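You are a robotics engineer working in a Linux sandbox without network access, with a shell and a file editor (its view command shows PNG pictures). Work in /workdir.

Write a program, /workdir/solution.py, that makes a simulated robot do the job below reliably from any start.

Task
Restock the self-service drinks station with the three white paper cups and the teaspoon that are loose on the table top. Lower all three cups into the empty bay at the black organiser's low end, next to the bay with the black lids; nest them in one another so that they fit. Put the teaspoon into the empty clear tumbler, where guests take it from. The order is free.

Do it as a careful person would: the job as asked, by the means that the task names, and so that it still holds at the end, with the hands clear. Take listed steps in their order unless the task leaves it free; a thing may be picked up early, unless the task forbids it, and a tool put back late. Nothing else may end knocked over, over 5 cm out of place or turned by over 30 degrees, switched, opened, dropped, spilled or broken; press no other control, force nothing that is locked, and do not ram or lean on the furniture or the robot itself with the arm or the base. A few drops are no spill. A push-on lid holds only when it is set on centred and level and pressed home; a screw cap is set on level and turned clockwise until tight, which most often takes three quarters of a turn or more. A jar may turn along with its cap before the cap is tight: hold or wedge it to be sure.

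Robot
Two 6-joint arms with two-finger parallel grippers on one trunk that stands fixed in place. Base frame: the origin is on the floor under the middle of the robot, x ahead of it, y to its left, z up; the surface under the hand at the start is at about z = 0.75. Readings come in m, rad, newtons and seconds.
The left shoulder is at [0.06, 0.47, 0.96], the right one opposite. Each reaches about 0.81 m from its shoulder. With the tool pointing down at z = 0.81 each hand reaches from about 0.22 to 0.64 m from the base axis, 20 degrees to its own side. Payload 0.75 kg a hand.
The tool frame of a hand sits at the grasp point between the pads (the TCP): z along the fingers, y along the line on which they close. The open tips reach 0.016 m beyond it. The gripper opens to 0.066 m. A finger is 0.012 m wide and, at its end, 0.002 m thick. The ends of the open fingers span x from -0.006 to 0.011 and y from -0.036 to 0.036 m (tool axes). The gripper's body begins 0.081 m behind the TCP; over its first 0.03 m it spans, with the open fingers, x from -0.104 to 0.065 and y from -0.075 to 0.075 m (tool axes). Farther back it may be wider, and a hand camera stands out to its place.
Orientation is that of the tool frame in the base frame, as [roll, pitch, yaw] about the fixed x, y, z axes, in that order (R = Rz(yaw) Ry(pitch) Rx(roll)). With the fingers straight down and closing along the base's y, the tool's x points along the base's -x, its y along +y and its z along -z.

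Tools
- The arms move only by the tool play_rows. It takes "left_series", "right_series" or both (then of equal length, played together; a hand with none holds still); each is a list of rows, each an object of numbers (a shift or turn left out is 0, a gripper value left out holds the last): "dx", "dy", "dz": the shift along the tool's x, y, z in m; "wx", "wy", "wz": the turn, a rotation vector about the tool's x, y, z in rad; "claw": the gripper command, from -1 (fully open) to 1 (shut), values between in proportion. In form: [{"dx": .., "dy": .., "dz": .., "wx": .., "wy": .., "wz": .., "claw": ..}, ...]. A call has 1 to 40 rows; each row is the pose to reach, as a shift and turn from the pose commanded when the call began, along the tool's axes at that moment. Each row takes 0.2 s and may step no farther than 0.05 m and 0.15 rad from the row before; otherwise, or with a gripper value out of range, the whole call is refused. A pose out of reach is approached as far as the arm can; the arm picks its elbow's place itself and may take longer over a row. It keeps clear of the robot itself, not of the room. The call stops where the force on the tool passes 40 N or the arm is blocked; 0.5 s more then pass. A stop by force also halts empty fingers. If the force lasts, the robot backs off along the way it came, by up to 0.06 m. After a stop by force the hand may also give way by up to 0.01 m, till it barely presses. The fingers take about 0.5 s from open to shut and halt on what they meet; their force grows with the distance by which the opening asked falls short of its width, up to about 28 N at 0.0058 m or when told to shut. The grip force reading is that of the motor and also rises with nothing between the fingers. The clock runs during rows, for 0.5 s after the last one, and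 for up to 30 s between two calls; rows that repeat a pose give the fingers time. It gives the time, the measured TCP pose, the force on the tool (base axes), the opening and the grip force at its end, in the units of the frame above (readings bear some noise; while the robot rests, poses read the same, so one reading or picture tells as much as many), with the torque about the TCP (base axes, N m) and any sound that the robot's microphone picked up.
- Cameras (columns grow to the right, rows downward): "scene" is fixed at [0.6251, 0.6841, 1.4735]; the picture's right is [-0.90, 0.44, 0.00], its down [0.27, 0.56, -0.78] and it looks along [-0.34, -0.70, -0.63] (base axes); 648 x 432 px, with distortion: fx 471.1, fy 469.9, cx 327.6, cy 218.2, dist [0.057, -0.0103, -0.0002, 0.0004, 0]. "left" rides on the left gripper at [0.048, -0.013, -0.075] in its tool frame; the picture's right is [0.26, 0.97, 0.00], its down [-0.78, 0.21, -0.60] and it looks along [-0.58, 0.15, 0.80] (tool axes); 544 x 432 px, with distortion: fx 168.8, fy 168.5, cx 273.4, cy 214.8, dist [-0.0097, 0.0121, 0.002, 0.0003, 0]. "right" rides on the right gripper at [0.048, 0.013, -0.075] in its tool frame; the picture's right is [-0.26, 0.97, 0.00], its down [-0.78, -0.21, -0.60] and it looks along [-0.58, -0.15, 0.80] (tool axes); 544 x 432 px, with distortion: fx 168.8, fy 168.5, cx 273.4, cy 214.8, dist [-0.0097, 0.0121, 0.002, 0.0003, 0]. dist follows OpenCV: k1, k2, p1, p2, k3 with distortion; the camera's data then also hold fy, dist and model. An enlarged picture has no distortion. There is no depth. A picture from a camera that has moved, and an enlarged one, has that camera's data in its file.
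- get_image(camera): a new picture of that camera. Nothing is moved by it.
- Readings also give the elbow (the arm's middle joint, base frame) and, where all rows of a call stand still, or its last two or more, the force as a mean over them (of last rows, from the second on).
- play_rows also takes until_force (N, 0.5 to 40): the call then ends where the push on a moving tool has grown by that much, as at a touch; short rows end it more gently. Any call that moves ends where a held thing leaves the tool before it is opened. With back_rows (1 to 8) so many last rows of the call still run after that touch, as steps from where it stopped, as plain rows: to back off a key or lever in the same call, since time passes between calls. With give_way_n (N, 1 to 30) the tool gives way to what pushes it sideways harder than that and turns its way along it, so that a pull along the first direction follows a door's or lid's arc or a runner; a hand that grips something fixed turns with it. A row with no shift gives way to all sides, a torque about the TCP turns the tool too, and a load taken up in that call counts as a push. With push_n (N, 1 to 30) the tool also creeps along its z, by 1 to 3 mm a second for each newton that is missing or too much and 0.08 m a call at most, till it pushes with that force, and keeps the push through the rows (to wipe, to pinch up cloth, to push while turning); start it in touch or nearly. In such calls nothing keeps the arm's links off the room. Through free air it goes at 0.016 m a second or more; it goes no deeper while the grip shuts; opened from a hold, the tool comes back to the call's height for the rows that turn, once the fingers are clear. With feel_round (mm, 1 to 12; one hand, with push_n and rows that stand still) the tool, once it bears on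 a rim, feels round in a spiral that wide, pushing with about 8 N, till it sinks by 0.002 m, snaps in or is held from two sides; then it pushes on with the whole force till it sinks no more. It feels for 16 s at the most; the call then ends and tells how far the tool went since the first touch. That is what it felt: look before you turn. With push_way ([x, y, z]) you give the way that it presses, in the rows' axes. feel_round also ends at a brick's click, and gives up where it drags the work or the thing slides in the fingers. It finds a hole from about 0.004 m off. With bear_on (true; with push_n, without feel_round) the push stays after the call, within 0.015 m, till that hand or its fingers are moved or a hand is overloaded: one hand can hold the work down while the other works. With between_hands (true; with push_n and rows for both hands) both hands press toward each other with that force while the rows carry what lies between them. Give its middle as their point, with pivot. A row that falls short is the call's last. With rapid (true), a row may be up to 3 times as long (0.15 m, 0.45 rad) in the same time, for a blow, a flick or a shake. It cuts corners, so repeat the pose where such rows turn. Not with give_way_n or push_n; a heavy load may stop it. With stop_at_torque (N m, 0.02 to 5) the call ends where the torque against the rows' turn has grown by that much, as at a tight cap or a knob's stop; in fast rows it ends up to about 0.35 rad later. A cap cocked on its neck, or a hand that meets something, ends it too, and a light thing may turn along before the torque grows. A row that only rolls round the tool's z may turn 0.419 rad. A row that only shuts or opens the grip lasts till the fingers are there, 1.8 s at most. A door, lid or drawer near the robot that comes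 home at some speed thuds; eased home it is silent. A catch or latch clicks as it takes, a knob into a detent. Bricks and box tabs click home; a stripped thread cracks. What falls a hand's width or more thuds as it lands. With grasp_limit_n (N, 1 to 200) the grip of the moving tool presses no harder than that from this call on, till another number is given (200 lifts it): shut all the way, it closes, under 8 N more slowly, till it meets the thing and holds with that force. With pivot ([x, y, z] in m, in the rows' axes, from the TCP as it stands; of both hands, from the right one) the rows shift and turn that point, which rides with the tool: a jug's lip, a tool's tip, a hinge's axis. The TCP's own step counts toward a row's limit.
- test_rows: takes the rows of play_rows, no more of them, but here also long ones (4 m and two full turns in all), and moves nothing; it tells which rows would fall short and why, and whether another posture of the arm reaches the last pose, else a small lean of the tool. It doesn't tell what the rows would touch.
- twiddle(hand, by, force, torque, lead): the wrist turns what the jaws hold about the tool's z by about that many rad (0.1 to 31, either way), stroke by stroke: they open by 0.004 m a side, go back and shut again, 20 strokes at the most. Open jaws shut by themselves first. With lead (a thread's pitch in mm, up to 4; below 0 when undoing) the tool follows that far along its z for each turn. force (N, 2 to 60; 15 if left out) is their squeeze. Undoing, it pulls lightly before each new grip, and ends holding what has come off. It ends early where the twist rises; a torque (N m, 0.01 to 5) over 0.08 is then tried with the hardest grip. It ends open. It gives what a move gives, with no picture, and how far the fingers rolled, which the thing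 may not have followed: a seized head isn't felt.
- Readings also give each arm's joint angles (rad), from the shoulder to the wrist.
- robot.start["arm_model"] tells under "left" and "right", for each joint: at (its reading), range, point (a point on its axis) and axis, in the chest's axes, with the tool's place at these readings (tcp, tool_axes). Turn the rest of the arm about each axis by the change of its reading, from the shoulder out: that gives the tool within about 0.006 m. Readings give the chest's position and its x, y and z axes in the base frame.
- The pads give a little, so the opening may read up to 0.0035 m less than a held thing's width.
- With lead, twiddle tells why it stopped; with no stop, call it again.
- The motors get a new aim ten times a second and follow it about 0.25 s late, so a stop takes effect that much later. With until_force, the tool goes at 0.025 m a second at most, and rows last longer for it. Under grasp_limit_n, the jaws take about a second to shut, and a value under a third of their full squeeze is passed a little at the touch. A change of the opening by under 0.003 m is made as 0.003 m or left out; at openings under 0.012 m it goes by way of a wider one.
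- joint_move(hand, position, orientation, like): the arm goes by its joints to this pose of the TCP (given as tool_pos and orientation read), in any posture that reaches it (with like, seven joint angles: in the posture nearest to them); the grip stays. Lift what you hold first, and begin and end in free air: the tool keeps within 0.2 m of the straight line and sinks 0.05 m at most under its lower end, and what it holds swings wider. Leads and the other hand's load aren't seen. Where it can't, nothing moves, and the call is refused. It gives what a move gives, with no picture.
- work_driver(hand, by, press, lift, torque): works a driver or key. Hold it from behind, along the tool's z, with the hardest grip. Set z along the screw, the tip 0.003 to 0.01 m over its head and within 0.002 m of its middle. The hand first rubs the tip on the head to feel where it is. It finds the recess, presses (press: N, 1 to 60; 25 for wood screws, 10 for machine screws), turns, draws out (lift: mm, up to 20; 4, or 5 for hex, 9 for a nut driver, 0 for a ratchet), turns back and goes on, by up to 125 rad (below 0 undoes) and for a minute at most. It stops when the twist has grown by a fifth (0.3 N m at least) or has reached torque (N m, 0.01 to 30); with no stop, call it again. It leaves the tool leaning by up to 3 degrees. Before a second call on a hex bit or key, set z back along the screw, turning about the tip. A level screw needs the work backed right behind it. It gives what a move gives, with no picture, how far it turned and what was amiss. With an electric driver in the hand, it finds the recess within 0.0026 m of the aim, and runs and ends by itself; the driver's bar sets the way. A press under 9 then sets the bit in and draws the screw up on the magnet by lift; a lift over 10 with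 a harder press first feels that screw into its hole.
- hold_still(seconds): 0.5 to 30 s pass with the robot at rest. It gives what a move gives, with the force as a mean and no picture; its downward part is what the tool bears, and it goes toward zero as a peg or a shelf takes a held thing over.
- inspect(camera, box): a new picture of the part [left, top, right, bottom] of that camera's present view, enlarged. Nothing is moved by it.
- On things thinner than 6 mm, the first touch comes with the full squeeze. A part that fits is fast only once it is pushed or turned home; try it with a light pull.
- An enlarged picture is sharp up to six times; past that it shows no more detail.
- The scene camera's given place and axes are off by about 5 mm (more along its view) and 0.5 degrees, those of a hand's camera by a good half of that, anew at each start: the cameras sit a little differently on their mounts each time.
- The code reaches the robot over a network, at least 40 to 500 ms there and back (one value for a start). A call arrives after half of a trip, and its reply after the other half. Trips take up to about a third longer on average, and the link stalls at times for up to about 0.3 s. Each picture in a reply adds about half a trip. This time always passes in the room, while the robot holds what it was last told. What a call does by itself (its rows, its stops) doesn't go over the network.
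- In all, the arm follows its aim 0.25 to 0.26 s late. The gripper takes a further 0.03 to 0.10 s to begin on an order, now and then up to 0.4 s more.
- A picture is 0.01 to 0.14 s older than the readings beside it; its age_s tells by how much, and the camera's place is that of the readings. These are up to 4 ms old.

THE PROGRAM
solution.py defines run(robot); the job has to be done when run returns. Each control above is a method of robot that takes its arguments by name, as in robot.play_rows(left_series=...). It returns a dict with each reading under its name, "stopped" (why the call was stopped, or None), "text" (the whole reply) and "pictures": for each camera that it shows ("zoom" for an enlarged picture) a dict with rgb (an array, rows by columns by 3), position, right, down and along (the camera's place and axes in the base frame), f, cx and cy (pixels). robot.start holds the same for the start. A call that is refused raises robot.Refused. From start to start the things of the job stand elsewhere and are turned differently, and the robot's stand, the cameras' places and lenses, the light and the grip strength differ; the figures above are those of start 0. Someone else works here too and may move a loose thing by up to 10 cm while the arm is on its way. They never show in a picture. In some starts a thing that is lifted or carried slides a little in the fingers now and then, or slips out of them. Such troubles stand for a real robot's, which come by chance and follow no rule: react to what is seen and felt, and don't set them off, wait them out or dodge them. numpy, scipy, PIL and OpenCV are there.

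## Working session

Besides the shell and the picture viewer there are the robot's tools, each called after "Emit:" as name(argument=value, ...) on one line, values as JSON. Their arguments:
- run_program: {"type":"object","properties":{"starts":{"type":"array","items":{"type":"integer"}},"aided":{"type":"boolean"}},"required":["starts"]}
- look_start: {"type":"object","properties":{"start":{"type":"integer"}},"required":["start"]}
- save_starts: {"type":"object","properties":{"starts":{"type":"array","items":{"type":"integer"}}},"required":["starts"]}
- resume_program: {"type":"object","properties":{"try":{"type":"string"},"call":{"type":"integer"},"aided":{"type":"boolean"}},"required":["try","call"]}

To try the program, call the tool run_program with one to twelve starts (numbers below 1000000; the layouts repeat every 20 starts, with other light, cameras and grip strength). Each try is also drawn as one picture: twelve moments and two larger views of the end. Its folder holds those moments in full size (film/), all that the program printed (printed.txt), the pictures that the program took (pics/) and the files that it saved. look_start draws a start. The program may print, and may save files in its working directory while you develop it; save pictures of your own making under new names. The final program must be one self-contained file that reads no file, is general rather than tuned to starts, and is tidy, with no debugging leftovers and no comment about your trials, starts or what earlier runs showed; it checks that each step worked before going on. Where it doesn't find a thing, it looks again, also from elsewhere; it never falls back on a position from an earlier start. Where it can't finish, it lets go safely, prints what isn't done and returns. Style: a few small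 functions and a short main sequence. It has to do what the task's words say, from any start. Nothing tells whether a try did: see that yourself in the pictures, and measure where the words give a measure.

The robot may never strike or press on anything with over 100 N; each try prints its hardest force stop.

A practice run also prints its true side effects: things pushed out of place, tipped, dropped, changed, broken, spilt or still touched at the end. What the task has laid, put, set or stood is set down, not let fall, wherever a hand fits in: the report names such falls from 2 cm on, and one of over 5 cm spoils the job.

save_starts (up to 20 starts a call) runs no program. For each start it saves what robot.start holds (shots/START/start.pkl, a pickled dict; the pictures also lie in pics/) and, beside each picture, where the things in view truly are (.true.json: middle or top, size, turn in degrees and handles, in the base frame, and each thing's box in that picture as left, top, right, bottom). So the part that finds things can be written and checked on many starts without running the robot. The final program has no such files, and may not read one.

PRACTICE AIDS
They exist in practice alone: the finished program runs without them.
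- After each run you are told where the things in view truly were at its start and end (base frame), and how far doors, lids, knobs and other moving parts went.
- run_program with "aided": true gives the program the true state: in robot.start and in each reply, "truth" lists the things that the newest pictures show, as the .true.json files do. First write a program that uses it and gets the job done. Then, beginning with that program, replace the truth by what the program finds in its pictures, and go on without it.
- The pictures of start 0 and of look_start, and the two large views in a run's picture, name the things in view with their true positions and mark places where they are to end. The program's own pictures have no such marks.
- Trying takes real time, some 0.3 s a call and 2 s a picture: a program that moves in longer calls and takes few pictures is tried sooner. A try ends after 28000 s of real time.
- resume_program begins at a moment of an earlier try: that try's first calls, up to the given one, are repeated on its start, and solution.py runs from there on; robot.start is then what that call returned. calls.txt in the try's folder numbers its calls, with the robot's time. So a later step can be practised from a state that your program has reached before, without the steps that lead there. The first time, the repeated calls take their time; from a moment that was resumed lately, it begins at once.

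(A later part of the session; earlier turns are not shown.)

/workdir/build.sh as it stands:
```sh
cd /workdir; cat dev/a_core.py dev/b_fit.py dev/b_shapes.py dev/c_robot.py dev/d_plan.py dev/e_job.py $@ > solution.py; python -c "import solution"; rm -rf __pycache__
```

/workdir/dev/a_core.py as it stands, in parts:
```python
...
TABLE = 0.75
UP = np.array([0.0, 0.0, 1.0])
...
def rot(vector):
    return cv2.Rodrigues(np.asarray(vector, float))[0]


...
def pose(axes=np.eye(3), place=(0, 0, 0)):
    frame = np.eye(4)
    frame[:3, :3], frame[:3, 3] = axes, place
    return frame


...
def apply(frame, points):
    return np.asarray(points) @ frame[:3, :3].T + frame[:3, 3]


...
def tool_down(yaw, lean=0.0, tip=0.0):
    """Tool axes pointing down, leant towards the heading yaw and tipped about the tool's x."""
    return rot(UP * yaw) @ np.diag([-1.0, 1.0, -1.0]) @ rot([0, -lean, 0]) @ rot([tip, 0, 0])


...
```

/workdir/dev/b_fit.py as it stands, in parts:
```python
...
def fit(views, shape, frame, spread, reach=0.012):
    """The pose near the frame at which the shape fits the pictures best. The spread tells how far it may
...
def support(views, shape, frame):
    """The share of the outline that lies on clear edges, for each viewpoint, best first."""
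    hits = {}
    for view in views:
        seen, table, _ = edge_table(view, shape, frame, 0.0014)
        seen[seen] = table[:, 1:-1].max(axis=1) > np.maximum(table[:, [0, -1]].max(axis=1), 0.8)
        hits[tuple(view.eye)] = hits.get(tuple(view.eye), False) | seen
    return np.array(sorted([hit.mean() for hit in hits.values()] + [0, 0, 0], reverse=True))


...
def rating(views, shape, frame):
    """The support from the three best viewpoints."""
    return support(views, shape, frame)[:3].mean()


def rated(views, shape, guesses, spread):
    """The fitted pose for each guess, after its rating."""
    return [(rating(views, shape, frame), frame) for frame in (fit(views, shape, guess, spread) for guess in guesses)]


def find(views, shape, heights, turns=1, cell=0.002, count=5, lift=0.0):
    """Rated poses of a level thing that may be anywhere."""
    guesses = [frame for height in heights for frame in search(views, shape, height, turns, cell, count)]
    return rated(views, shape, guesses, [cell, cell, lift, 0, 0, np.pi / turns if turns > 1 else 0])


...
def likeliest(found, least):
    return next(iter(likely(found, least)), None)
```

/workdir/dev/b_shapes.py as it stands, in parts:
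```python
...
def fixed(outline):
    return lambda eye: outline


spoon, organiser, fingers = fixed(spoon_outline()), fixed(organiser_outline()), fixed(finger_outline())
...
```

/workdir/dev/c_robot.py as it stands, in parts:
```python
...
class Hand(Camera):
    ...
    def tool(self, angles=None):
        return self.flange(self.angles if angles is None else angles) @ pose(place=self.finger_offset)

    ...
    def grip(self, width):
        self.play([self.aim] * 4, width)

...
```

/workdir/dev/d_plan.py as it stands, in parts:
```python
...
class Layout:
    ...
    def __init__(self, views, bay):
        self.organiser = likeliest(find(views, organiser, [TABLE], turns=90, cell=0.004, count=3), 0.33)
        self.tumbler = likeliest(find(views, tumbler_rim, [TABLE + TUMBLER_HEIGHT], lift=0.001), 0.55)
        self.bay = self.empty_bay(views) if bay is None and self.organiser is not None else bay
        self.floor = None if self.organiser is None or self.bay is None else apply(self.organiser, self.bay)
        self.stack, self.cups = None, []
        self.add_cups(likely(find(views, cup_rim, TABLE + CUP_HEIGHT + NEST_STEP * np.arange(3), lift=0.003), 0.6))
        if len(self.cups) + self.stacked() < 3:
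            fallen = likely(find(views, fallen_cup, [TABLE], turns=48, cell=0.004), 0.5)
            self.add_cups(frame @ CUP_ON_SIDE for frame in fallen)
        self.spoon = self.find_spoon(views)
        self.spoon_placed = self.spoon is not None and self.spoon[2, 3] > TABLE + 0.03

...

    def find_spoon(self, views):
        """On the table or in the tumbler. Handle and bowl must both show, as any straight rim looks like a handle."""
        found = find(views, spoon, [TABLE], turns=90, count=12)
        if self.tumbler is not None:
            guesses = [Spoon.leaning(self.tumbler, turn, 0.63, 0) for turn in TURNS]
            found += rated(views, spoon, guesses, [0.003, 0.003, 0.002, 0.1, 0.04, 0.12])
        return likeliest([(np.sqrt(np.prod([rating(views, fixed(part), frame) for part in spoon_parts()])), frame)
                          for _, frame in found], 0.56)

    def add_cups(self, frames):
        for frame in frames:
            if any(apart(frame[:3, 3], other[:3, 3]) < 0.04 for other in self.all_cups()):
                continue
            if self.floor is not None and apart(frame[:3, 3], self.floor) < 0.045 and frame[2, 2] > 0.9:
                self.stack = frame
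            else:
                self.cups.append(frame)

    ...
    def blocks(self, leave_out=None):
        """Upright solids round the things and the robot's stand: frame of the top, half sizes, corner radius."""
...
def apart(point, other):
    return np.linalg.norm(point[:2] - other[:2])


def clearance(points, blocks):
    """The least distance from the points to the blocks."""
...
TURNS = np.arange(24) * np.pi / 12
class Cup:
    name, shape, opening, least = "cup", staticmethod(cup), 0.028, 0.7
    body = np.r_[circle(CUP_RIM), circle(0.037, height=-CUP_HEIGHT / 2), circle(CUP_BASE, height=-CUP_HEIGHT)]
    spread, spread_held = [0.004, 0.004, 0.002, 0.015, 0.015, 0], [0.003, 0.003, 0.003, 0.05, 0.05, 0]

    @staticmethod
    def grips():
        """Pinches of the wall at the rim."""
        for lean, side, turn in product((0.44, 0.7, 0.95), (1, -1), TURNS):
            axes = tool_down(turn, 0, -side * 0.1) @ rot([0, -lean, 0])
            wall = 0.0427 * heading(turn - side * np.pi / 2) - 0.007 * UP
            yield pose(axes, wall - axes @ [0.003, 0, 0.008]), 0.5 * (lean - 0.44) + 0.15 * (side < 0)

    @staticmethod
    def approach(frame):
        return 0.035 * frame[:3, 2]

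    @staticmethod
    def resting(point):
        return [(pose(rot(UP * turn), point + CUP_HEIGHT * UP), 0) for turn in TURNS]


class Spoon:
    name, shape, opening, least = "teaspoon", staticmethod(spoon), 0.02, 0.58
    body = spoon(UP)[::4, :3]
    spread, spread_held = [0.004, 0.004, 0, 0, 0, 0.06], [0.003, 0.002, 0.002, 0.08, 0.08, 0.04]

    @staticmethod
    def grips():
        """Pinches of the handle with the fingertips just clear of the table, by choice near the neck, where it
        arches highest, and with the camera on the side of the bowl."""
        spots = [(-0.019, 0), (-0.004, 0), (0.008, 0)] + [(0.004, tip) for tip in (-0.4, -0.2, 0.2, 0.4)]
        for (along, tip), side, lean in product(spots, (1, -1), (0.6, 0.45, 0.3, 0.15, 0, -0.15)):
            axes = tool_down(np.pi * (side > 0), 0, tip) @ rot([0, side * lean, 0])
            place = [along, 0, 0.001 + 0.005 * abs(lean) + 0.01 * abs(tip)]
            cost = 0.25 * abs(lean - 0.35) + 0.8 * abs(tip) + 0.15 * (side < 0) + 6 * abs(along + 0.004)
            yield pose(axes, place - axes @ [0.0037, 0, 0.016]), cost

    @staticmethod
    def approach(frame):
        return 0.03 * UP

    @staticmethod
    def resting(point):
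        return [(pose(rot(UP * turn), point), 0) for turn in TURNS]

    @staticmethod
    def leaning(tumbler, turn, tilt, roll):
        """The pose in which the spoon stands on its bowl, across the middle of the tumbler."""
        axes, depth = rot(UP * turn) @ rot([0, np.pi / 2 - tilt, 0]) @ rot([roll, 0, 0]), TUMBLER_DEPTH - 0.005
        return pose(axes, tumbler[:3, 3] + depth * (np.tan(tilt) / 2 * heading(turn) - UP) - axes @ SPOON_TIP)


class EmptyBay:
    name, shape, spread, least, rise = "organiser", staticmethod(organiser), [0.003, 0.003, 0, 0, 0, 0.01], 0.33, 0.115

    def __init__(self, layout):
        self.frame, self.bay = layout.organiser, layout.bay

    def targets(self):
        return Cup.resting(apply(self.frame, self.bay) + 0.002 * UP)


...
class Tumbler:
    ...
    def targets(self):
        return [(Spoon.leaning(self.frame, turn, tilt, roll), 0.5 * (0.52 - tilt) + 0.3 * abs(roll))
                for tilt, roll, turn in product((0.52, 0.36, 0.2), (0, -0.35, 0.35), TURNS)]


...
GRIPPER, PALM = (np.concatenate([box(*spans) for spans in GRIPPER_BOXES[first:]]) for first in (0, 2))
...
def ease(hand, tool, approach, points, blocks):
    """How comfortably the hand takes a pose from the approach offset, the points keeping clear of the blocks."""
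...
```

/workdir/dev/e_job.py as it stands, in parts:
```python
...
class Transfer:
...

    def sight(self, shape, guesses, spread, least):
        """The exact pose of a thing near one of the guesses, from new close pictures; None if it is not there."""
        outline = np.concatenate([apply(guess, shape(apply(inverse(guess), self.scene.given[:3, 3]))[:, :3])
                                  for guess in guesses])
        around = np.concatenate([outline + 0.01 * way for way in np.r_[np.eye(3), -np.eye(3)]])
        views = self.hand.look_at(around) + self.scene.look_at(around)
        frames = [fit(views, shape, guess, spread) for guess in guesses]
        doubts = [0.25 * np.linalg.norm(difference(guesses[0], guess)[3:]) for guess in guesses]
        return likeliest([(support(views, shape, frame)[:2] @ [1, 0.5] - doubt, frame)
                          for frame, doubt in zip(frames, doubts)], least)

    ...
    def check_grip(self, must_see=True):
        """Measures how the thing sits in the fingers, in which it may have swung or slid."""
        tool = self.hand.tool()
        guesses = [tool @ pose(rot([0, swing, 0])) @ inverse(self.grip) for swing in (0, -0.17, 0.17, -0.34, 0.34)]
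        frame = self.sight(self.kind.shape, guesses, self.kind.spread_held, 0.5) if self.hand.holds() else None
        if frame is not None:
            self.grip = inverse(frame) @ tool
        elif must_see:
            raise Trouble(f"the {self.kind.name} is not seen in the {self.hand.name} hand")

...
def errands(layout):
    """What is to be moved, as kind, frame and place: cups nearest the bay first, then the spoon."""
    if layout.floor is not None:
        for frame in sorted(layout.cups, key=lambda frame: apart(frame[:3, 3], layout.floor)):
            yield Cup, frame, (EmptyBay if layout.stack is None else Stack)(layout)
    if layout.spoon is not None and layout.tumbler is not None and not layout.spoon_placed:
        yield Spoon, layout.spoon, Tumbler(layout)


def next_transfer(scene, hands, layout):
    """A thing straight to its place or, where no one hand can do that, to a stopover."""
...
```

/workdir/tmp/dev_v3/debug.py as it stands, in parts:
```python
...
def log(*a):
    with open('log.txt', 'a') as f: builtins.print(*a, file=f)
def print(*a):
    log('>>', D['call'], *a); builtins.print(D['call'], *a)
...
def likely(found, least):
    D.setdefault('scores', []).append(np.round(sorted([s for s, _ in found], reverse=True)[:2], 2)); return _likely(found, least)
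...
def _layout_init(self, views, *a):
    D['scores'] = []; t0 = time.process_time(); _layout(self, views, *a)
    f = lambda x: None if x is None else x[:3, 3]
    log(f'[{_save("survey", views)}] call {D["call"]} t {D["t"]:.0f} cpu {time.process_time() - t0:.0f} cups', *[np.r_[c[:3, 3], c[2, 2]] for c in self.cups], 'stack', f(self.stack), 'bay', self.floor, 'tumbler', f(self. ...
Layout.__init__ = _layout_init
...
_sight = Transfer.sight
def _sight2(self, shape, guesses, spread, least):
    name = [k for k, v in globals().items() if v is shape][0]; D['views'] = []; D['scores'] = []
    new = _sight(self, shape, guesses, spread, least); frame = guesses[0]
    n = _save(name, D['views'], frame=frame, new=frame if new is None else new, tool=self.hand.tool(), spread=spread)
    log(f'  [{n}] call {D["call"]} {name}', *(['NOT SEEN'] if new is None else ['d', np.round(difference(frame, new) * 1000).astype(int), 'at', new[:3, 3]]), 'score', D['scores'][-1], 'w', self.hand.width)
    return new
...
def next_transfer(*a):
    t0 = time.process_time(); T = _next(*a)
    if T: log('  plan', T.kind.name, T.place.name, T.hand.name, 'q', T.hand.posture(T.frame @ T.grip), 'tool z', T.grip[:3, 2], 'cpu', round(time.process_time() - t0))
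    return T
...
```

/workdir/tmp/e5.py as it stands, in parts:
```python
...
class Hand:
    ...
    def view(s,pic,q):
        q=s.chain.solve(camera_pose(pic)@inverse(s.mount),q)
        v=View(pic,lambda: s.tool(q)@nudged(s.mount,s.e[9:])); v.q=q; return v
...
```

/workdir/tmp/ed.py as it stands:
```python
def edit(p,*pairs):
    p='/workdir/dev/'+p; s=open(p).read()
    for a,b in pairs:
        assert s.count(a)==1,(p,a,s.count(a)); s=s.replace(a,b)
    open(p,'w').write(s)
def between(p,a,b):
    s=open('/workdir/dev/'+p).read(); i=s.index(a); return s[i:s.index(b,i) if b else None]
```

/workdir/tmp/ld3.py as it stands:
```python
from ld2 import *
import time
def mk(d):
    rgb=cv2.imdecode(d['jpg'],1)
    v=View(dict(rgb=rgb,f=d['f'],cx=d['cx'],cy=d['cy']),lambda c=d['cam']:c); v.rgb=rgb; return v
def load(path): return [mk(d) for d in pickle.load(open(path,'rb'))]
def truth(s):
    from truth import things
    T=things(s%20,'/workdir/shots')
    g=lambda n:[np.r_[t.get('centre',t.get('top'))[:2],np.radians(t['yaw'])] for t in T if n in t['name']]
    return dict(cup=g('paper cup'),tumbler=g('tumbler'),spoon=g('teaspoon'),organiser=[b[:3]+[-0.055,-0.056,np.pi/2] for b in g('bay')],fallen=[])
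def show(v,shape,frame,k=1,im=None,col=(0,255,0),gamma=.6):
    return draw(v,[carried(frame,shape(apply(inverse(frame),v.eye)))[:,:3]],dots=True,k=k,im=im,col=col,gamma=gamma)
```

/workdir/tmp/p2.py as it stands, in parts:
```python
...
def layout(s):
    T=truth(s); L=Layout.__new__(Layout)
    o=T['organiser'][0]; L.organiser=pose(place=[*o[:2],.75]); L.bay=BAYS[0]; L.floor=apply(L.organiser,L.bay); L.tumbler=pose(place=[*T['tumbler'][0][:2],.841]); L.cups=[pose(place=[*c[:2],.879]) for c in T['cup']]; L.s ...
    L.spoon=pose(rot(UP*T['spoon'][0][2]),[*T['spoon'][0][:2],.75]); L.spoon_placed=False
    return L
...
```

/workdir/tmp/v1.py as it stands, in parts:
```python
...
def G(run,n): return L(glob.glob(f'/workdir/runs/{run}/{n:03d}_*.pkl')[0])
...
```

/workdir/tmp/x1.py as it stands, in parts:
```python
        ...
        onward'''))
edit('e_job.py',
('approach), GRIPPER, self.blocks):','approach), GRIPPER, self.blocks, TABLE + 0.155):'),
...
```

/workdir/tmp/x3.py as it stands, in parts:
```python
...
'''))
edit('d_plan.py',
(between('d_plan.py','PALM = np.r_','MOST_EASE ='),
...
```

```bash
cd /workdir/tmp && cat > x4.py <<'E'
from ed import *
edit('d_plan.py',
('''        self.spoon = self.find_spoon(views)
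''','''        self.spoon_kind, self.spoon = self.find_spoon(views)
'''),
(between('d_plan.py','    def find_spoon','    def add_cups'),
'''    def find_spoon(self, views):
        """Its kind and pose: face up or down, on the table or in the tumbler, whose own edges call for more proof."""
        found = []
        for kind, placed in product((Spoon, TurnedSpoon), (False, True)):
            if not placed:
                fits = find(views, kind.shape, [TABLE], turns=90, count=12)
            else:
                guesses = [kind.leaning(self.tumbler, turn, 0.63, 0) for turn in TURNS if self.tumbler is not None]
                fits = rated(views, kind.shape, guesses, [0.003, 0.003, 0.002, 0.1, 0.04, 0.12])
            found += [(kind.likeness(views, frame) - 0.1 * placed, (kind, frame)) for _, frame in fits]
            if likely(found, 0.7):
                break
        return likeliest(found, 0.56) or (Spoon, None)

'''),
('''    name, shape, opening, least = "cup", staticmethod(cup), 0.028, 0.7
''','''    name, shape, opening, least, least_held = "cup", staticmethod(cup), 0.028, 0.7, 0.4
'''),
(between('d_plan.py','class Spoon:','    @staticmethod\n    def approach(frame):\n        return 0.03 * UP'),
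'''class Spoon:
    name, shape, opening, least, least_held = "teaspoon", staticmethod(spoon), 0.02, 0.58, 0.2
    body = spoon(UP)[::4, :3]
    spread, spread_held = [0.0025, 0.0025, 0, 0, 0, 0.04], [0.002, 0.001, 0.0015, 0.03, 0.05, 0.015]
    spots = [(-0.019, 0), (-0.004, 0), (0.008, 0), (-0.012, 0.2), (0.002, 0.2), (0.004, 0.4)]  # along, tip

    @classmethod
    def likeness(cls, views, frame):
        """A rating for which handle and bowl must both show, as any straight rim looks like a handle."""
        outline = cls.shape(UP)
        parts = outline[outline[:, 0] < 0.02], outline[outline[:, 0] >= 0.02]
        return np.sqrt(np.prod([rating(views, fixed(part), frame) for part in parts]))

    @classmethod
    def grips(cls):
        """Pinches of the handle where it arches, with the fingertips just clear of the table, by choice with the
        camera on the side of the bowl."""
        spots = sorted({(along, way * tip) for along, tip in cls.spots for way in (1, -1)})
        for (along, tip), side, lean in product(spots, (1, -1), (0.6, 0.45, 0.3, 0.15, 0, -0.15, -0.35)):
            axes = tool_down(np.pi * (side > 0), 0, tip) @ rot([0, side * lean, 0])
            place = [along, 0, 0.001 + 0.005 * abs(lean) + 0.01 * abs(tip)]
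            cost = 0.25 * abs(lean - 0.35) + 0.7 * abs(tip) + 0.15 * (side < 0) + 4 * abs(along + 0.019)
            yield pose(axes, place - axes @ [0.0037, 0, 0.016]), cost

'''),
('''class EmptyBay:''','''class TurnedSpoon(Spoon):
    """The teaspoon face down, as it may lie after a fall."""
    shape = staticmethod(turned_spoon)
    spots = [(-0.019, 0), (-0.035, 0), (-0.024, 0.2), (-0.03, 0.4)]


class EmptyBay:'''),
('0.5 * (0.52 - tilt) + 0.3 * abs(roll)','0.4 * abs(tilt - 0.4) + 0.3 * abs(roll)'))
edit('e_job.py',
('''    def sight(self, shape, guesses, spread, least):
        """The exact pose of a thing near one of the guesses, from new close pictures; None if it is not there."""
''','''    def sight(self, shape, guesses, spread, least, tool=None):
        """The exact pose of a thing near one of the guesses, from new close pictures; None if it is not there.
        The tool is that of the gripper that holds it."""
'''),
('''        frames = [fit(views, shape, guess, spread) for guess in guesses]
''','''        for view in views:
            view.tool = tool
        frames = [fit(views, shape, guess, spread) for guess in guesses]
'''),
('''        tool = self.hand.tool()
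        guesses''','''        tool, kind = self.hand.tool(), self.kind
        guesses'''),
('self.sight(self.kind.shape, guesses, self.kind.spread_held, 0.5) if','self.sight(kind.shape, guesses, kind.spread_held, kind.least_held, tool) if'),
('f"the {self.kind.name} is not seen in','f"the {kind.name} is not seen in'),
('yield Spoon, layout.spoon','yield layout.spoon_kind, layout.spoon'))
edit('debug.py',
('def _sight2(self, shape, guesses, spread, least):','def _sight2(self, shape, guesses, spread, least, tool=None):'),
('new = _sight(self, shape, guesses, spread, least);','new = _sight(self, shape, guesses, spread, least, tool);'),
("'spoon', f(self.spoon),","'spoon', f(self.spoon), self.spoon_kind.__name__,"),
("'tool z', T.grip[:3, 2],","'tool z', T.grip[:3, 2], 'at', apply(T.grip, [.0037, 0, .016]),"))
E
python x4.py && sed -i 's/L.spoon_placed=False/L.spoon_placed=False; L.spoon_kind=Spoon/' p2.py && cat > w9.py <<'E'
from v1 import *
import re
S=[]
for run in sorted(glob.glob('/workdir/runs/009_start*'))[int(sys.argv[1])::4]:
    for l in open(run+'/log.txt'):
        m=re.match(r'\s+\[(\d+)\] call \d+ cup d.* w ([\d.]+)',l)
        if m and float(m[2])<.012:
            d=G(os.path.basename(run),int(m[1])); V=d['views']
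            for v in V: v.tool=d['tool']
            f=fit(V,cup,d['frame'],Cup.spread_held); S.append(np.r_[support(V,cup,f)[:2]@[1,.5],np.linalg.norm(apply(f,[0,0,-.129])-apply(d['new'],[0,0,-.129]))*1000,np.linalg.norm(f[:3,3]-d['new'][:3,3])*1000])
S=np.array(S); print(np.sort(S[:,0])[:6],np.sort(S[:,1])[-6:],np.sort(S[:,2])[-6:],np.median(S,0))
E
(python w9.py 0 & python w9.py 1; wait)
```

```text
[0.75 0.76 0.79 0.87 0.89 0.89] [0.13 0.14 0.14 0.2  0.71 1.62] [0.18 0.19 0.2  0.21 0.23 1.75] [1.14 0.06 0.09]
[0.76 0.77 0.8  0.8  0.82 0.89] [0.27 0.29 0.32 0.33 0.44 1.07] [0.21 0.22 0.23 0.28 0.31 0.34] [1.14 0.07 0.12]
```

```bash
cd /workdir/tmp && sed -i 's/0.028, 0.7, 0.4/0.028, 0.7, 0.5/' ../dev/d_plan.py && python - <<'E'
from p2 import *
import cProfile,pstats
L=layout(8); L.cups=[]; L.stack=pose(place=L.floor+.161*UP)
cProfile.run('next_transfer(None,H,L)','/tmp/prof')
pstats.Stats('/tmp/prof').sort_stats('cumtime').print_stats(18)
E
```

```text
Sun Dec 27 18:19:28 2026    /tmp/prof

         14590366 function calls (14483762 primitive calls) in 83.008 seconds

   Ordered by: cumulative time
   List reduced from 127 to 18 due to restriction <18>

   ncalls  tottime  percall  cumtime  percall filename:lineno(function)
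        1    0.000    0.000   83.008   83.008 {built-in method builtins.exec}
        1    0.000    0.000   83.008   83.008 <string>:1(<module>)
        1    0.000    0.000   83.008   83.008 all:1186(next_transfer)
    26651    0.548    0.000   79.649    0.003 all:964(ease)
      112    0.471    0.004   64.196    0.573 all:974(best_release)
147908/41304    0.313    0.000   60.093    0.001 {built-in method builtins.min}
    79953    0.466    0.000   59.951    0.001 all:967(<genexpr>)
    53323   18.448    0.000   56.551    0.001 all:817(clearance)
        2    0.000    0.000   50.075   25.038 all:1039(__init__)
        2    0.018    0.009   50.075   25.037 all:986(best_grip)
        1    0.006    0.006   32.932   32.932 all:937(__init__)
     8916    0.193    0.000   18.172    0.002 all:580(posture)
      504    0.005    0.000   15.396    0.031 {built-in method builtins.max}
     3024    0.042    0.000   15.392    0.005 all:944(<genexpr>)
   654550   13.038    0.000   13.279    0.000 all:61(apply)
   444416    5.701    0.000   11.574    0.000 all:57(inverse)
     8916    0.816    0.000   10.624    0.001 all:244(rough_solution)
```

```bash
cd /workdir/tmp && cat > p4.py <<'E'
from p2 import *
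rng=np.random.default_rng(int(sys.argv[1])); out=[]
for i in range(400):
    s=int(rng.integers(20)); L=layout(s); L.cups=[]; L.stack=pose(place=L.floor+.161*UP); B=L.blocks()
    u=rng.random(); p=L.spoon[:3,3]*(1-u)+L.tumbler[:3,3]*u+rng.normal(0,.05,3); p[2]=TABLE
    f=pose(rot(UP*rng.uniform(0,6.3)),p); K=Spoon
    if clearance(apply(f,K.body),B)<0 or p[0]<.19: continue
    ok=any(ease(h,f@g,K.approach(f),GRIPPER,B)>-9 for g,c in sorted(K.grips(),key=lambda e:e[1]) for h in H)
    gp=apply(f,[-.01,0,0])
    out.append(ok)
    if not ok: print(s,gp[:2],'yaw %.1f'%np.arctan2(f[1,0],f[0,0]),'tumbler %.3f'%apart(gp,L.tumbler[:3,3]),'org %.3f'%clearance(gp[None],B[1:4]),flush=True)
print(len(out),np.mean(out))
E
(python p4.py 0 > p4a.txt & python p4.py 1 > p4b.txt; wait); cat p4a.txt; tail -1 p4b.txt
```

```text
0 [ 0.47 -0.14] yaw -0.1 tumbler 0.062 org 0.136
0 [ 0.56 -0.16] yaw 2.6 tumbler 0.088 org 0.136
19 [ 0.58 -0.05] yaw -0.3 tumbler 0.093 org 0.035
18 [ 0.5  -0.18] yaw -2.7 tumbler 0.073 org 0.167
8 [0.66 0.  ] yaw -0.1 tumbler 0.097 org 0.026
6 [0.53 0.09] yaw 1.6 tumbler 0.223 org 0.015
8 [ 0.56 -0.01] yaw -2.3 tumbler 0.065 org 0.035
16 [ 0.6  -0.14] yaw -0.1 tumbler 0.050 org 0.123
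9 [ 0.57 -0.2 ] yaw 2.8 tumbler 0.052 org 0.177
4 [ 0.5  -0.25] yaw -1.2 tumbler 0.045 org 0.233
17 [ 0.58 -0.04] yaw -0.9 tumbler 0.092 org 0.075
16 [ 0.55 -0.03] yaw 0.4 tumbler 0.078 org 0.008
6 [ 0.46 -0.07] yaw -3.1 tumbler 0.058 org 0.126
17 [ 0.5  -0.04] yaw 0.1 tumbler 0.060 org 0.082
5 [ 0.53 -0.06] yaw 1.4 tumbler 0.072 org 0.038
15 [ 0.54 -0.12] yaw 2.1 tumbler 0.077 org 0.152
11 [ 0.49 -0.15] yaw -2.2 tumbler 0.054 org 0.137
10 [ 0.59 -0.06] yaw 1.0 tumbler 0.089 org 0.039
17 [ 0.58 -0.02] yaw -1.8 tumbler 0.110 org 0.049
8 [0.56 0.04] yaw 0.3 tumbler 0.108 org 0.000
7 [ 0.52 -0.02] yaw 1.4 tumbler 0.054 org 0.057
6 [ 0.48 -0.07] yaw 3.0 tumbler 0.055 org 0.120
321 0.9314641744548287
305 0.9475409836065574
```

```bash
cd /workdir && sh build.sh dev/debug.py && rm -f runs/00[2-7]_*/*.pkl; df -h /workdir | tail -1
```

```text
/dev/vda        252G  3.4G   78G   5% /
```

Emit:
run_program(starts=[21,22,34,39,26,27,28,32,35,38,24,20], aided=true)

```text
start 21: the program ran to its end; ended at 1372 s after 428 calls; force stops 0; side effects: none; picture: runs/012_start21/film.png
truly, at the start (base frame, m): paper cup middle [0.442, 0.18, 0.815], turned 70.0 degrees; front left organiser bay top [0.596, 0.213, 0.753], turned -90.0 degrees; paper cup middle [0.346, 0.365, 0.815], turned 86.0 degrees; paper cup middle [0.288, 0.235, 0.815], turned 160.0 degrees; teaspoon middle [0.267, -0.05, 0.757], turned 47.0 degrees; tumbler middle [0.593, -0.122, 0.796], turned -69.0 degrees; cup lid middle [0.596, 0.087, 0.791], turned 120.0 degrees; cup lid middle [0.596, 0.087, 0.785], turned 30.0 degrees; cup lid middle [0.313, 0.531, 0.779], turned -115.0 degrees; cup lid middle [0.313, 0.531, 0.773], turned 178.0 degrees; cup lid middle [0.313, 0.531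, 0.767], turned 110.0 degrees
truly, at the end (base frame, m): paper cup middle [0.596, 0.211, 0.818], turned 11.0 degrees; front left organiser bay top [0.596, 0.213, 0.753], turned -90.0 degrees; paper cup middle [0.597, 0.211, 0.836], turned -3.0 degrees; paper cup middle [0.596, 0.211, 0.851], turned 40.0 degrees; teaspoon middle [0.601, -0.112, 0.817], turned -123.0 degrees; tumbler middle [0.593, -0.122, 0.796], turned -69.0 degrees; sponge middle [0.285, -0.77, 0.766]; cup lid middle [0.313, 0.531, 0.779], turned -115.0 degrees; cup lid middle [0.313, 0.531, 0.773], turned 178.0 degrees; cup lid middle [0.313, 0.531, 0.767], turned 110.0 degrees; plastic bag middle [0.38, 0.547, 0.773]; cup lid middle [0.44, 0.559, 0.785], turned -48.0 degrees; cup lid middle [0.44, 0.559, 0.779], turned -115.0 degrees; wooden tray middle [0.378, 0.536, 0.758], turned -90.0 degrees; cup lid middle [0.44, 0.559, 0.773], turned 177.0 degrees; cup lid middle [0.44, 0.559, 0.767], turned 110.0 degrees
78 the cup is no longer where it was
428 Done.

start 22: the program ran to its end; ended at 1310 s after 413 calls; force stops 0; side effects: none; picture: runs/012_start22/film.png
truly, at the start (base frame, m): paper cup middle [0.394, 0.235, 0.815], turned -88.0 degrees; front left organiser bay top [0.596, 0.213, 0.753], turned -90.0 degrees; paper cup middle [0.417, 0.373, 0.815], turned -113.0 degrees; paper cup middle [0.254, 0.25, 0.815], turned -18.0 degrees; teaspoon middle [0.24, -0.011, 0.757], turned -48.0 degrees; tumbler middle [0.504, -0.198, 0.796], turned 148.0 degrees; cup lid middle [0.313, 0.531, 0.779], turned -115.0 degrees; cup lid middle [0.313, 0.531, 0.773], turned 178.0 degrees; cup lid middle [0.44, 0.559, 0.785], turned -48.0 degrees; plastic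 bag middle [0.38, 0.547, 0.773]; cup lid middle [0.313, 0.531, 0.767], turned 110.0 degrees; cup lid middle [0.44, 0.559, 0.779], turned -115.0 degrees; cup lid middle [0.44, 0.559, 0.773], turned 177.0 degrees; wooden tray middle [0.378, 0.536, 0.758], turned -89.0 degrees; cup lid middle [0.44, 0.559, 0.767], turned 110.0 degrees; cup lid middle [0.596, 0.087, 0.791], turned 120.0 degrees
truly, at the end (base frame, m): paper cup middle [0.596, 0.211, 0.818], turned -166.0 degrees; paper cup middle [0.596, 0.211, 0.835], turned 155.0 degrees; paper cup middle [0.596, 0.211, 0.852], turned -78.0 degrees; teaspoon middle [0.502, -0.186, 0.817], turned -80.0 degrees; tumbler middle [0.504, -0.198, 0.796], turned 148.0 degrees; sponge middle [0.285, -0.77, 0.766]; cup lid middle [0.313, 0.531, 0.779], turned -115.0 degrees; cup lid middle [0.313, 0.531, 0.773], turned 178.0 degrees; cup lid middle [0.313, 0.531, 0.767], turned 110.0 degrees; plastic bag middle [0.38, 0.547, 0.773]; cup lid middle [0.44, 0.559, 0.785], turned -48.0 degrees; cup lid middle [0.44, 0.559, 0.779], turned -115.0 degrees; wooden tray middle [0.378, 0.536, 0.758], turned -89.0 degrees; cup lid middle [0.44, 0.559, 0.773], turned 177.0 degrees; cup lid middle [0.44, 0.559, 0.767], turned 110.0 degrees
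413 Done.

start 34: the program ran to its end; ended at 2360 s after 651 calls; force stops 0; side effects: none; picture: runs/012_start34/film.png
truly, at the start (base frame, m): paper cup middle [0.407, 0.131, 0.815], turned -15.0 degrees; front left organiser bay top [0.596, 0.163, 0.753], turned -90.0 degrees; paper cup middle [0.341, 0.307, 0.815], turned -55.0 degrees; paper cup middle [0.275, 0.157, 0.815], turned 8.0 degrees; teaspoon middle [0.232, 0.023, 0.757], turned -70.0 degrees; tumbler middle [0.55, -0.223, 0.796], turned 33.0 degrees; cup lid middle [0.596, 0.037, 0.791], turned 120.0 degrees; cup lid middle [0.596, 0.037, 0.785], turned 30.0 degrees; cup lid middle [0.596, 0.037, 0.779], turned -60.0 degrees; cup lid middle [0.313, 0.481, 0.779], turned -115.0 degrees
truly, at the end (base frame, m): paper cup middle [0.594, 0.166, 0.818], turned -89.0 degrees; front left organiser bay top [0.595, 0.163, 0.753], turned -90.0 degrees; paper cup middle [0.594, 0.166, 0.835], turned 173.0 degrees; paper cup middle [0.594, 0.166, 0.853], turned -110.0 degrees; teaspoon middle [0.558, -0.233, 0.817], turned 133.0 degrees; tumbler middle [0.55, -0.223, 0.796], turned 33.0 degrees; sponge middle [0.285, -0.82, 0.766]; cup lid middle [0.313, 0.481, 0.779], turned -115.0 degrees; cup lid middle [0.313, 0.481, 0.773], turned 178.0 degrees; cup lid middle [0.313, 0.481, 0.767], turned 110.0 degrees; plastic bag middle [0.38, 0.497, 0.773]; cup lid middle [0.44, 0.509, 0.785], turned -48.0 degrees
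136 the cup is no longer where it was
308 the teaspoon is not seen in the right hand
355 the right arm does not get to its place
402 the right arm does not get to its place
449 the right arm does not get to its place
496 the right arm does not get to its place
650 Done.

start 39: the program ran to its end; ended at 1353 s after 453 calls; force stops 0; side effects: none; picture: runs/012_start39/film.png
truly, at the start (base frame, m): paper cup middle [0.415, 0.141, 0.815], turned 166.0 degrees; front left organiser bay top [0.596, 0.163, 0.753], turned -90.0 degrees; paper cup middle [0.421, 0.297, 0.815], turned -130.0 degrees; paper cup middle [0.274, 0.197, 0.815], turned -116.0 degrees; teaspoon middle [0.291, 0.023, 0.757], turned -88.0 degrees; tumbler middle [0.615, -0.141, 0.796], turned 2.0 degrees; cup lid middle [0.596, 0.037, 0.791], turned 120.0 degrees; cup lid middle [0.596, 0.037, 0.785], turned 30.0 degrees
truly, at the end (base frame, m): paper cup middle [0.595, 0.165, 0.818], turned -104.0 degrees; front left organiser bay top [0.596, 0.163, 0.753], turned -90.0 degrees; paper cup middle [0.595, 0.165, 0.834], turned -177.0 degrees; paper cup middle [0.595, 0.165, 0.85], turned 141.0 degrees; teaspoon middle [0.627, -0.143, 0.817], turned 178.0 degrees; tumbler middle [0.615, -0.141, 0.796], turned 2.0 degrees; sponge middle [0.285, -0.82, 0.766]; cup lid middle [0.313, 0.481, 0.779], turned -115.0 degrees; cup lid middle [0.313, 0.481, 0.773], turned 178.0 degrees; cup lid middle [0.313, 0.481, 0.767], turned 110.0 degrees; plastic bag middle [0.38, 0.497, 0.773]
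216 the cup is no longer where it was
453 Done.

start 26: the program ran to its end; ended at 1071 s after 328 calls; force stops 0; side effects: none; picture: runs/012_start26/film.png
truly, at the start (base frame, m): paper cup middle [0.447, 0.216, 0.815], turned 161.0 degrees; front left organiser bay top [0.596, 0.213, 0.753], turned -90.0 degrees; paper cup middle [0.4, 0.34, 0.815], turned -90.0 degrees; paper cup middle [0.255, 0.25, 0.815], turned -12.0 degrees; teaspoon middle [0.409, 0.068, 0.757], turned -107.0 degrees; tumbler middle [0.471, -0.128, 0.796], turned -84.0 degrees; cup lid middle [0.313, 0.531, 0.779], turned -115.0 degrees; cup lid middle [0.44, 0.559, 0.785], turned -48.0 degrees; cup lid middle [0.313, 0.531, 0.773], turned 178.0 degrees; plastic bag middle [0.38, 0.547, 0.773]; cup lid middle [0.44, 0.559, 0.779], turned -115.0 degrees; cup lid middle [0.313, 0.531, 0.767], turned 110.0 degrees; cup lid middle [0.44, 0.559, 0.773], turned 177.0 degrees; cup lid middle [0.44, 0.559, 0.767], turned 110.0 degrees; wooden tray middle [0.378, 0.536, 0.758], turned -89.0 degrees; cup lid middle [0.596, 0.087, 0.791], turned 120.0 degrees
truly, at the end (base frame, m): paper cup middle [0.595, 0.213, 0.818], turned 114.0 degrees; paper cup middle [0.595, 0.213, 0.835], turned -163.0 degrees; paper cup middle [0.595, 0.213, 0.851], turned -91.0 degrees; teaspoon middle [0.473, -0.141, 0.817], turned 98.0 degrees; tumbler middle [0.471, -0.128, 0.796], turned -84.0 degrees; sponge middle [0.285, -0.77, 0.766]; cup lid middle [0.313, 0.531, 0.779], turned -115.0 degrees; cup lid middle [0.313, 0.531, 0.773], turned 178.0 degrees; cup lid middle [0.313, 0.531, 0.767], turned 110.0 degrees; plastic bag middle [0.38, 0.547, 0.773]; cup lid middle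 [0.44, 0.559, 0.785], turned -48.0 degrees; cup lid middle [0.44, 0.559, 0.779], turned -115.0 degrees; wooden tray middle [0.378, 0.536, 0.758], turned -89.0 degrees; cup lid middle [0.44, 0.559, 0.773], turned 177.0 degrees; cup lid middle [0.44, 0.559, 0.767], turned 110.0 degrees
328 Done.

start 27: the program ran to its end; ended at 1061 s after 345 calls; force stops 0; side effects: none; picture: runs/012_start27/film.png
truly, at the start (base frame, m): paper cup middle [0.46, 0.2, 0.815], turned -100.0 degrees; front left organiser bay top [0.596, 0.213, 0.753], turned -90.0 degrees; paper cup middle [0.418, 0.333, 0.815], turned -63.0 degrees; paper cup middle [0.289, 0.234, 0.815], turned -166.0 degrees; teaspoon middle [0.299, 0.142, 0.757], turned -171.0 degrees; tumbler middle [0.565, -0.047, 0.796], turned 40.0 degrees; cup lid middle [0.313, 0.531, 0.779], turned -115.0 degrees; cup lid middle [0.596, 0.087, 0.791], turned 120.0 degrees; cup lid middle [0.596, 0.087, 0.785], turned 30.0 degrees; cup lid middle [0.313, 0.531, 0.773], turned 178.0 degrees; cup lid middle [0.596, 0.087, 0.779], turned -60.0 degrees; cup lid middle [0.313, 0.531, 0.767], turned 110.0 degrees; plastic bag middle [0.38, 0.547, 0.773]
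truly, at the end (base frame, m): paper cup middle [0.594, 0.214, 0.818], turned -132.0 degrees; front left organiser bay top [0.596, 0.213, 0.753], turned -90.0 degrees; paper cup middle [0.594, 0.214, 0.834], turned -137.0 degrees; paper cup middle [0.594, 0.214, 0.851], turned 103.0 degrees; teaspoon middle [0.577, -0.05, 0.817], turned 164.0 degrees; tumbler middle [0.565, -0.047, 0.796], turned 40.0 degrees; sponge middle [0.285, -0.77, 0.766]; cup lid middle [0.313, 0.531, 0.779], turned -115.0 degrees; cup lid middle [0.313, 0.531, 0.773], turned 178.0 degrees; cup lid middle [0.313, 0.531, 0.767], turned 110.0 degrees; plastic bag middle [0.38, 0.547, 0.773]; cup lid middle [0.44, 0.559, 0.785], turned -48.0 degrees; cup lid middle [0.44, 0.559, 0.779], turned -115.0 degrees; wooden tray middle [0.378, 0.536, 0.758], turned -90.0 degrees; cup lid middle [0.44, 0.559, 0.773], turned 177.0 degrees; cup lid middle [0.44, 0.559, 0.767], turned 110.0 degrees
345 Done.

start 28: the program ran to its end; ended at 1165 s after 371 calls; force stops 0; side effects: none; picture: runs/012_start28/film.png
truly, at the start (base frame, m): paper cup middle [0.471, 0.207, 0.815], turned 179.0 degrees; front left organiser bay top [0.596, 0.213, 0.753], turned -90.0 degrees; paper cup middle [0.424, 0.346, 0.815], turned 132.0 degrees; paper cup middle [0.247, 0.268, 0.815], turned -111.0 degrees; teaspoon middle [0.25, 0.024, 0.757], turned 38.0 degrees; tumbler middle [0.588, -0.065, 0.796], turned -64.0 degrees; cup lid middle [0.515, -0.625, 0.758], turned 10.0 degrees; cup lid middle [0.515, -0.75, 0.758], turned -60.0 degrees; sponge middle [0.285, -0.77, 0.766]; cup lid middle [0.313, 0.531, 0.779], turned -115.0 degrees; cup lid middle [0.313, 0.531, 0.773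], turned 178.0 degrees; cup lid middle [0.313, 0.531, 0.767], turned 110.0 degrees
truly, at the end (base frame, m): paper cup middle [0.586, 0.215, 0.818], turned 134.0 degrees; paper cup middle [0.586, 0.215, 0.836], turned 56.0 degrees; paper cup middle [0.586, 0.215, 0.854], turned -158.0 degrees; teaspoon middle [0.6, -0.061, 0.818], turned -155.0 degrees; tumbler middle [0.588, -0.065, 0.796], turned -64.0 degrees; sponge middle [0.285, -0.77, 0.766]; cup lid middle [0.313, 0.531, 0.779], turned -115.0 degrees; cup lid middle [0.313, 0.531, 0.773], turned 178.0 degrees; cup lid middle [0.313, 0.531, 0.767], turned 110.0 degrees; plastic bag middle [0.38, 0.547, 0.773]; cup lid middle [0.44, 0.559, 0.785], turned -48.0 degrees; cup lid middle [0.44, 0.559, 0.779], turned -115.0 degrees; wooden tray middle [0.378, 0.536, 0.758], turned -89.0 degrees; cup lid middle [0.44, 0.559, 0.773], turned 177.0 degrees; cup lid middle [0.44, 0.559, 0.767], turned 110.0 degrees
272 the teaspoon is no longer where it was
371 Done.

start 32: the program ran to its end; ended at 1288 s after 367 calls; force stops 0; side effects: none; picture: runs/012_start32/film.png
truly, at the start (base frame, m): paper cup middle [0.441, 0.156, 0.815], turned 180.0 degrees; front left organiser bay top [0.596, 0.163, 0.753], turned -90.0 degrees; paper cup middle [0.404, 0.322, 0.815], turned -82.0 degrees; paper cup middle [0.233, 0.273, 0.815], turned 93.0 degrees; teaspoon middle [0.242, 0.059, 0.757], turned 79.0 degrees; tumbler middle [0.55, -0.207, 0.796], turned 14.0 degrees; cup lid middle [0.313, 0.481, 0.779], turned -115.0 degrees; cup lid middle [0.313, 0.481, 0.773], turned 178.0 degrees; cup lid middle [0.596, 0.037, 0.791], turned 120.0 degrees; cup lid middle [0.313, 0.481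, 0.767], turned 110.0 degrees; cup lid middle [0.596, 0.037, 0.785], turned 30.0 degrees; plastic bag middle [0.38, 0.497, 0.773]; cup lid middle [0.44, 0.509, 0.785], turned -48.0 degrees; wooden tray middle [0.378, 0.486, 0.758], turned -90.0 degrees; cup lid middle [0.44, 0.509, 0.779], turned -115.0 degrees; cup lid middle [0.44, 0.509, 0.773], turned 177.0 degrees
truly, at the end (base frame, m): paper cup middle [0.597, 0.166, 0.818], turned 107.0 degrees; front left organiser bay top [0.596, 0.163, 0.753], turned -90.0 degrees; paper cup middle [0.597, 0.166, 0.834], turned 126.0 degrees; paper cup middle [0.597, 0.166, 0.852], turned -41.0 degrees; teaspoon middle [0.563, -0.213, 0.818], turned 134.0 degrees; tumbler middle [0.55, -0.207, 0.796], turned 14.0 degrees; sponge middle [0.285, -0.82, 0.766]; cup lid middle [0.313, 0.481, 0.779], turned -115.0 degrees; cup lid middle [0.313, 0.481, 0.773], turned 178.0 degrees; cup lid middle [0.313, 0.481, 0.767], turned 110.0 degrees; plastic bag middle [0.38, 0.497, 0.773]; cup lid middle [0.44, 0.509, 0.785], turned -48.0 degrees
271 the right arm stopped: stopped in row 6 (right hand): the held thing left the tool; the commanded pose is now the measured one
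367 Done.

start 35: the program ran to its end; ended at 1195 s after 389 calls; force stops 0; side effects: none; picture: runs/012_start35/film.png
truly, at the start (base frame, m): paper cup middle [0.455, 0.195, 0.815], turned 99.0 degrees; front left organiser bay top [0.596, 0.213, 0.753], turned -90.0 degrees; paper cup middle [0.412, 0.357, 0.815], turned 6.0 degrees; paper cup middle [0.275, 0.312, 0.815], turned -80.0 degrees; teaspoon middle [0.448, 0.02, 0.757], turned -150.0 degrees; tumbler middle [0.469, -0.147, 0.796], turned -105.0 degrees; cup lid middle [0.313, 0.531, 0.779], turned -115.0 degrees; cup lid middle [0.596, 0.087, 0.791], turned 120.0 degrees; cup lid middle [0.313, 0.531, 0.773], turned 178.0 degrees; cup lid middle [0.596, 0.087, 0.785], turned 30.0 degrees; cup lid middle [0.313, 0.531, 0.767], turned 110.0 degrees; plastic bag middle [0.38, 0.547, 0.773]
truly, at the end (base frame, m): paper cup middle [0.596, 0.215, 0.818], turned 53.0 degrees; front left organiser bay top [0.596, 0.213, 0.753], turned -90.0 degrees; paper cup middle [0.596, 0.215, 0.834], turned -99.0 degrees; paper cup middle [0.596, 0.215, 0.85], turned 176.0 degrees; teaspoon middle [0.48, -0.154, 0.817], turned 149.0 degrees; tumbler middle [0.469, -0.147, 0.796], turned -105.0 degrees; sponge middle [0.285, -0.77, 0.766]; cup lid middle [0.313, 0.531, 0.779], turned -115.0 degrees; cup lid middle [0.313, 0.531, 0.773], turned 178.0 degrees; cup lid middle [0.313, 0.531, 0.767], turned 110.0 degrees; plastic bag middle [0.38, 0.547, 0.773]; cup lid middle [0.44, 0.559, 0.785], turned -48.0 degrees; cup lid middle [0.44, 0.559, 0.779], turned -115.0 degrees; wooden tray middle [0.378, 0.536, 0.758], turned -90.0 degrees; cup lid middle [0.44, 0.559, 0.773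], turned 177.0 degrees; cup lid middle [0.44, 0.559, 0.767], turned 110.0 degrees
389 Done.

start 38: the program ran to its end; ended at 1678 s after 453 calls; force stops 0; side effects: none; picture: runs/012_start38/film.png
truly, at the start (base frame, m): paper cup middle [0.421, 0.133, 0.815], turned -84.0 degrees; front left organiser bay top [0.596, 0.163, 0.753], turned -90.0 degrees; paper cup middle [0.408, 0.284, 0.815], turned 64.0 degrees; paper cup middle [0.25, 0.268, 0.815], turned 130.0 degrees; teaspoon middle [0.411, 0.014, 0.757], turned -15.0 degrees; tumbler middle [0.473, -0.25, 0.796], turned -9.0 degrees; cup lid middle [0.596, 0.037, 0.791], turned 120.0 degrees; cup lid middle [0.596, 0.037, 0.785], turned 30.0 degrees
truly, at the end (base frame, m): paper cup middle [0.595, 0.164, 0.818], turned -144.0 degrees; front left organiser bay top [0.596, 0.163, 0.753], turned -90.0 degrees; paper cup middle [0.595, 0.164, 0.836], turned -90.0 degrees; paper cup middle [0.595, 0.164, 0.852], turned -18.0 degrees; teaspoon middle [0.461, -0.241, 0.816], turned -43.0 degrees; tumbler middle [0.473, -0.25, 0.796], turned -9.0 degrees; sponge middle [0.285, -0.82, 0.766]; cup lid middle [0.313, 0.481, 0.779], turned -115.0 degrees; cup lid middle [0.313, 0.481, 0.773], turned 178.0 degrees; cup lid middle [0.313, 0.481, 0.767], turned 110.0 degrees; plastic bag middle [0.38, 0.497, 0.773]; cup lid middle [0.44, 0.509, 0.785], turned -48.0 degrees; cup lid middle [0.44, 0.509, 0.779], turned -115.0 degrees
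197 the cup is no longer where it was
308 the right arm stopped: stopped in row 17 (right hand): the held thing left the tool; the commanded pose is now the measured one
453 Done.

start 24: the program ran to its end; ended at 1075 s after 346 calls; force stops 0; side effects: none; picture: runs/012_start24/film.png
truly, at the start (base frame, m): paper cup middle [0.471, 0.154, 0.815], turned -89.0 degrees; front left organiser bay top [0.596, 0.163, 0.753], turned -90.0 degrees; paper cup middle [0.42, 0.28, 0.815], turned -102.0 degrees; paper cup middle [0.247, 0.198, 0.815], turned 7.0 degrees; teaspoon middle [0.439, 0.039, 0.757], turned 41.0 degrees; tumbler middle [0.548, -0.242, 0.796], turned -5.0 degrees; cup lid middle [0.596, 0.037, 0.791], turned 120.0 degrees; cup lid middle [0.313, 0.481, 0.779], turned -115.0 degrees; cup lid middle [0.596, 0.037, 0.785], turned 30.0 degrees; cup lid middle [0.596, 0.037, 0.779], turned -60.0 degrees; cup lid middle [0.313, 0.481, 0.773], turned 178.0 degrees; cup lid middle [0.313, 0.481, 0.767], turned 110.0 degrees
truly, at the end (base frame, m): paper cup middle [0.595, 0.162, 0.818], turned -61.0 degrees; front left organiser bay top [0.595, 0.163, 0.753], turned -90.0 degrees; paper cup middle [0.595, 0.162, 0.834], turned 100.0 degrees; paper cup middle [0.595, 0.162, 0.85], turned -127.0 degrees; teaspoon middle [0.547, -0.229, 0.817], turned -86.0 degrees; tumbler middle [0.548, -0.242, 0.796], turned -5.0 degrees; sponge middle [0.285, -0.82, 0.766]; cup lid middle [0.313, 0.481, 0.779], turned -115.0 degrees; cup lid middle [0.313, 0.481, 0.773], turned 178.0 degrees; cup lid middle [0.313, 0.481, 0.767], turned 110.0 degrees; plastic bag middle [0.38, 0.497, 0.773]; cup lid middle [0.44, 0.509, 0.785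], turned -48.0 degrees; cup lid middle [0.44, 0.509, 0.779], turned -115.0 degrees
346 Done.

start 20: the program ran to its end; ended at 1014 s after 329 calls; force stops 0; side effects: none; picture: runs/012_start20/film.png
truly, at the start (base frame, m): paper cup middle [0.451, 0.171, 0.815], turned 73.0 degrees; front left organiser bay top [0.596, 0.163, 0.753], turned -90.0 degrees; paper cup middle [0.422, 0.314, 0.815], turned 23.0 degrees; paper cup middle [0.249, 0.207, 0.815], turned -136.0 degrees; teaspoon middle [0.351, -0.042, 0.757], turned 176.0 degrees; tumbler middle [0.483, -0.198, 0.796], turned 140.0 degrees; cup lid middle [0.596, 0.037, 0.791], turned 120.0 degrees; cup lid middle [0.596, 0.037, 0.785], turned 30.0 degrees
truly, at the end (base frame, m): paper cup middle [0.595, 0.163, 0.818], turned 26.0 degrees; front left organiser bay top [0.596, 0.163, 0.753], turned -90.0 degrees; paper cup middle [0.595, 0.163, 0.834], turned 98.0 degrees; paper cup middle [0.595, 0.163, 0.851], turned 91.0 degrees; teaspoon middle [0.489, -0.209, 0.817], turned 119.0 degrees; tumbler middle [0.483, -0.198, 0.796], turned 140.0 degrees; sponge middle [0.285, -0.82, 0.766]; cup lid middle [0.313, 0.481, 0.779], turned -115.0 degrees; cup lid middle [0.313, 0.481, 0.773], turned 178.0 degrees; cup lid middle [0.313, 0.481, 0.767], turned 110.0 degrees; plastic bag middle [0.38, 0.497, 0.773]; cup lid middle [0.44, 0.509, 0.785], turned -48.0 degrees
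329 Done.
```

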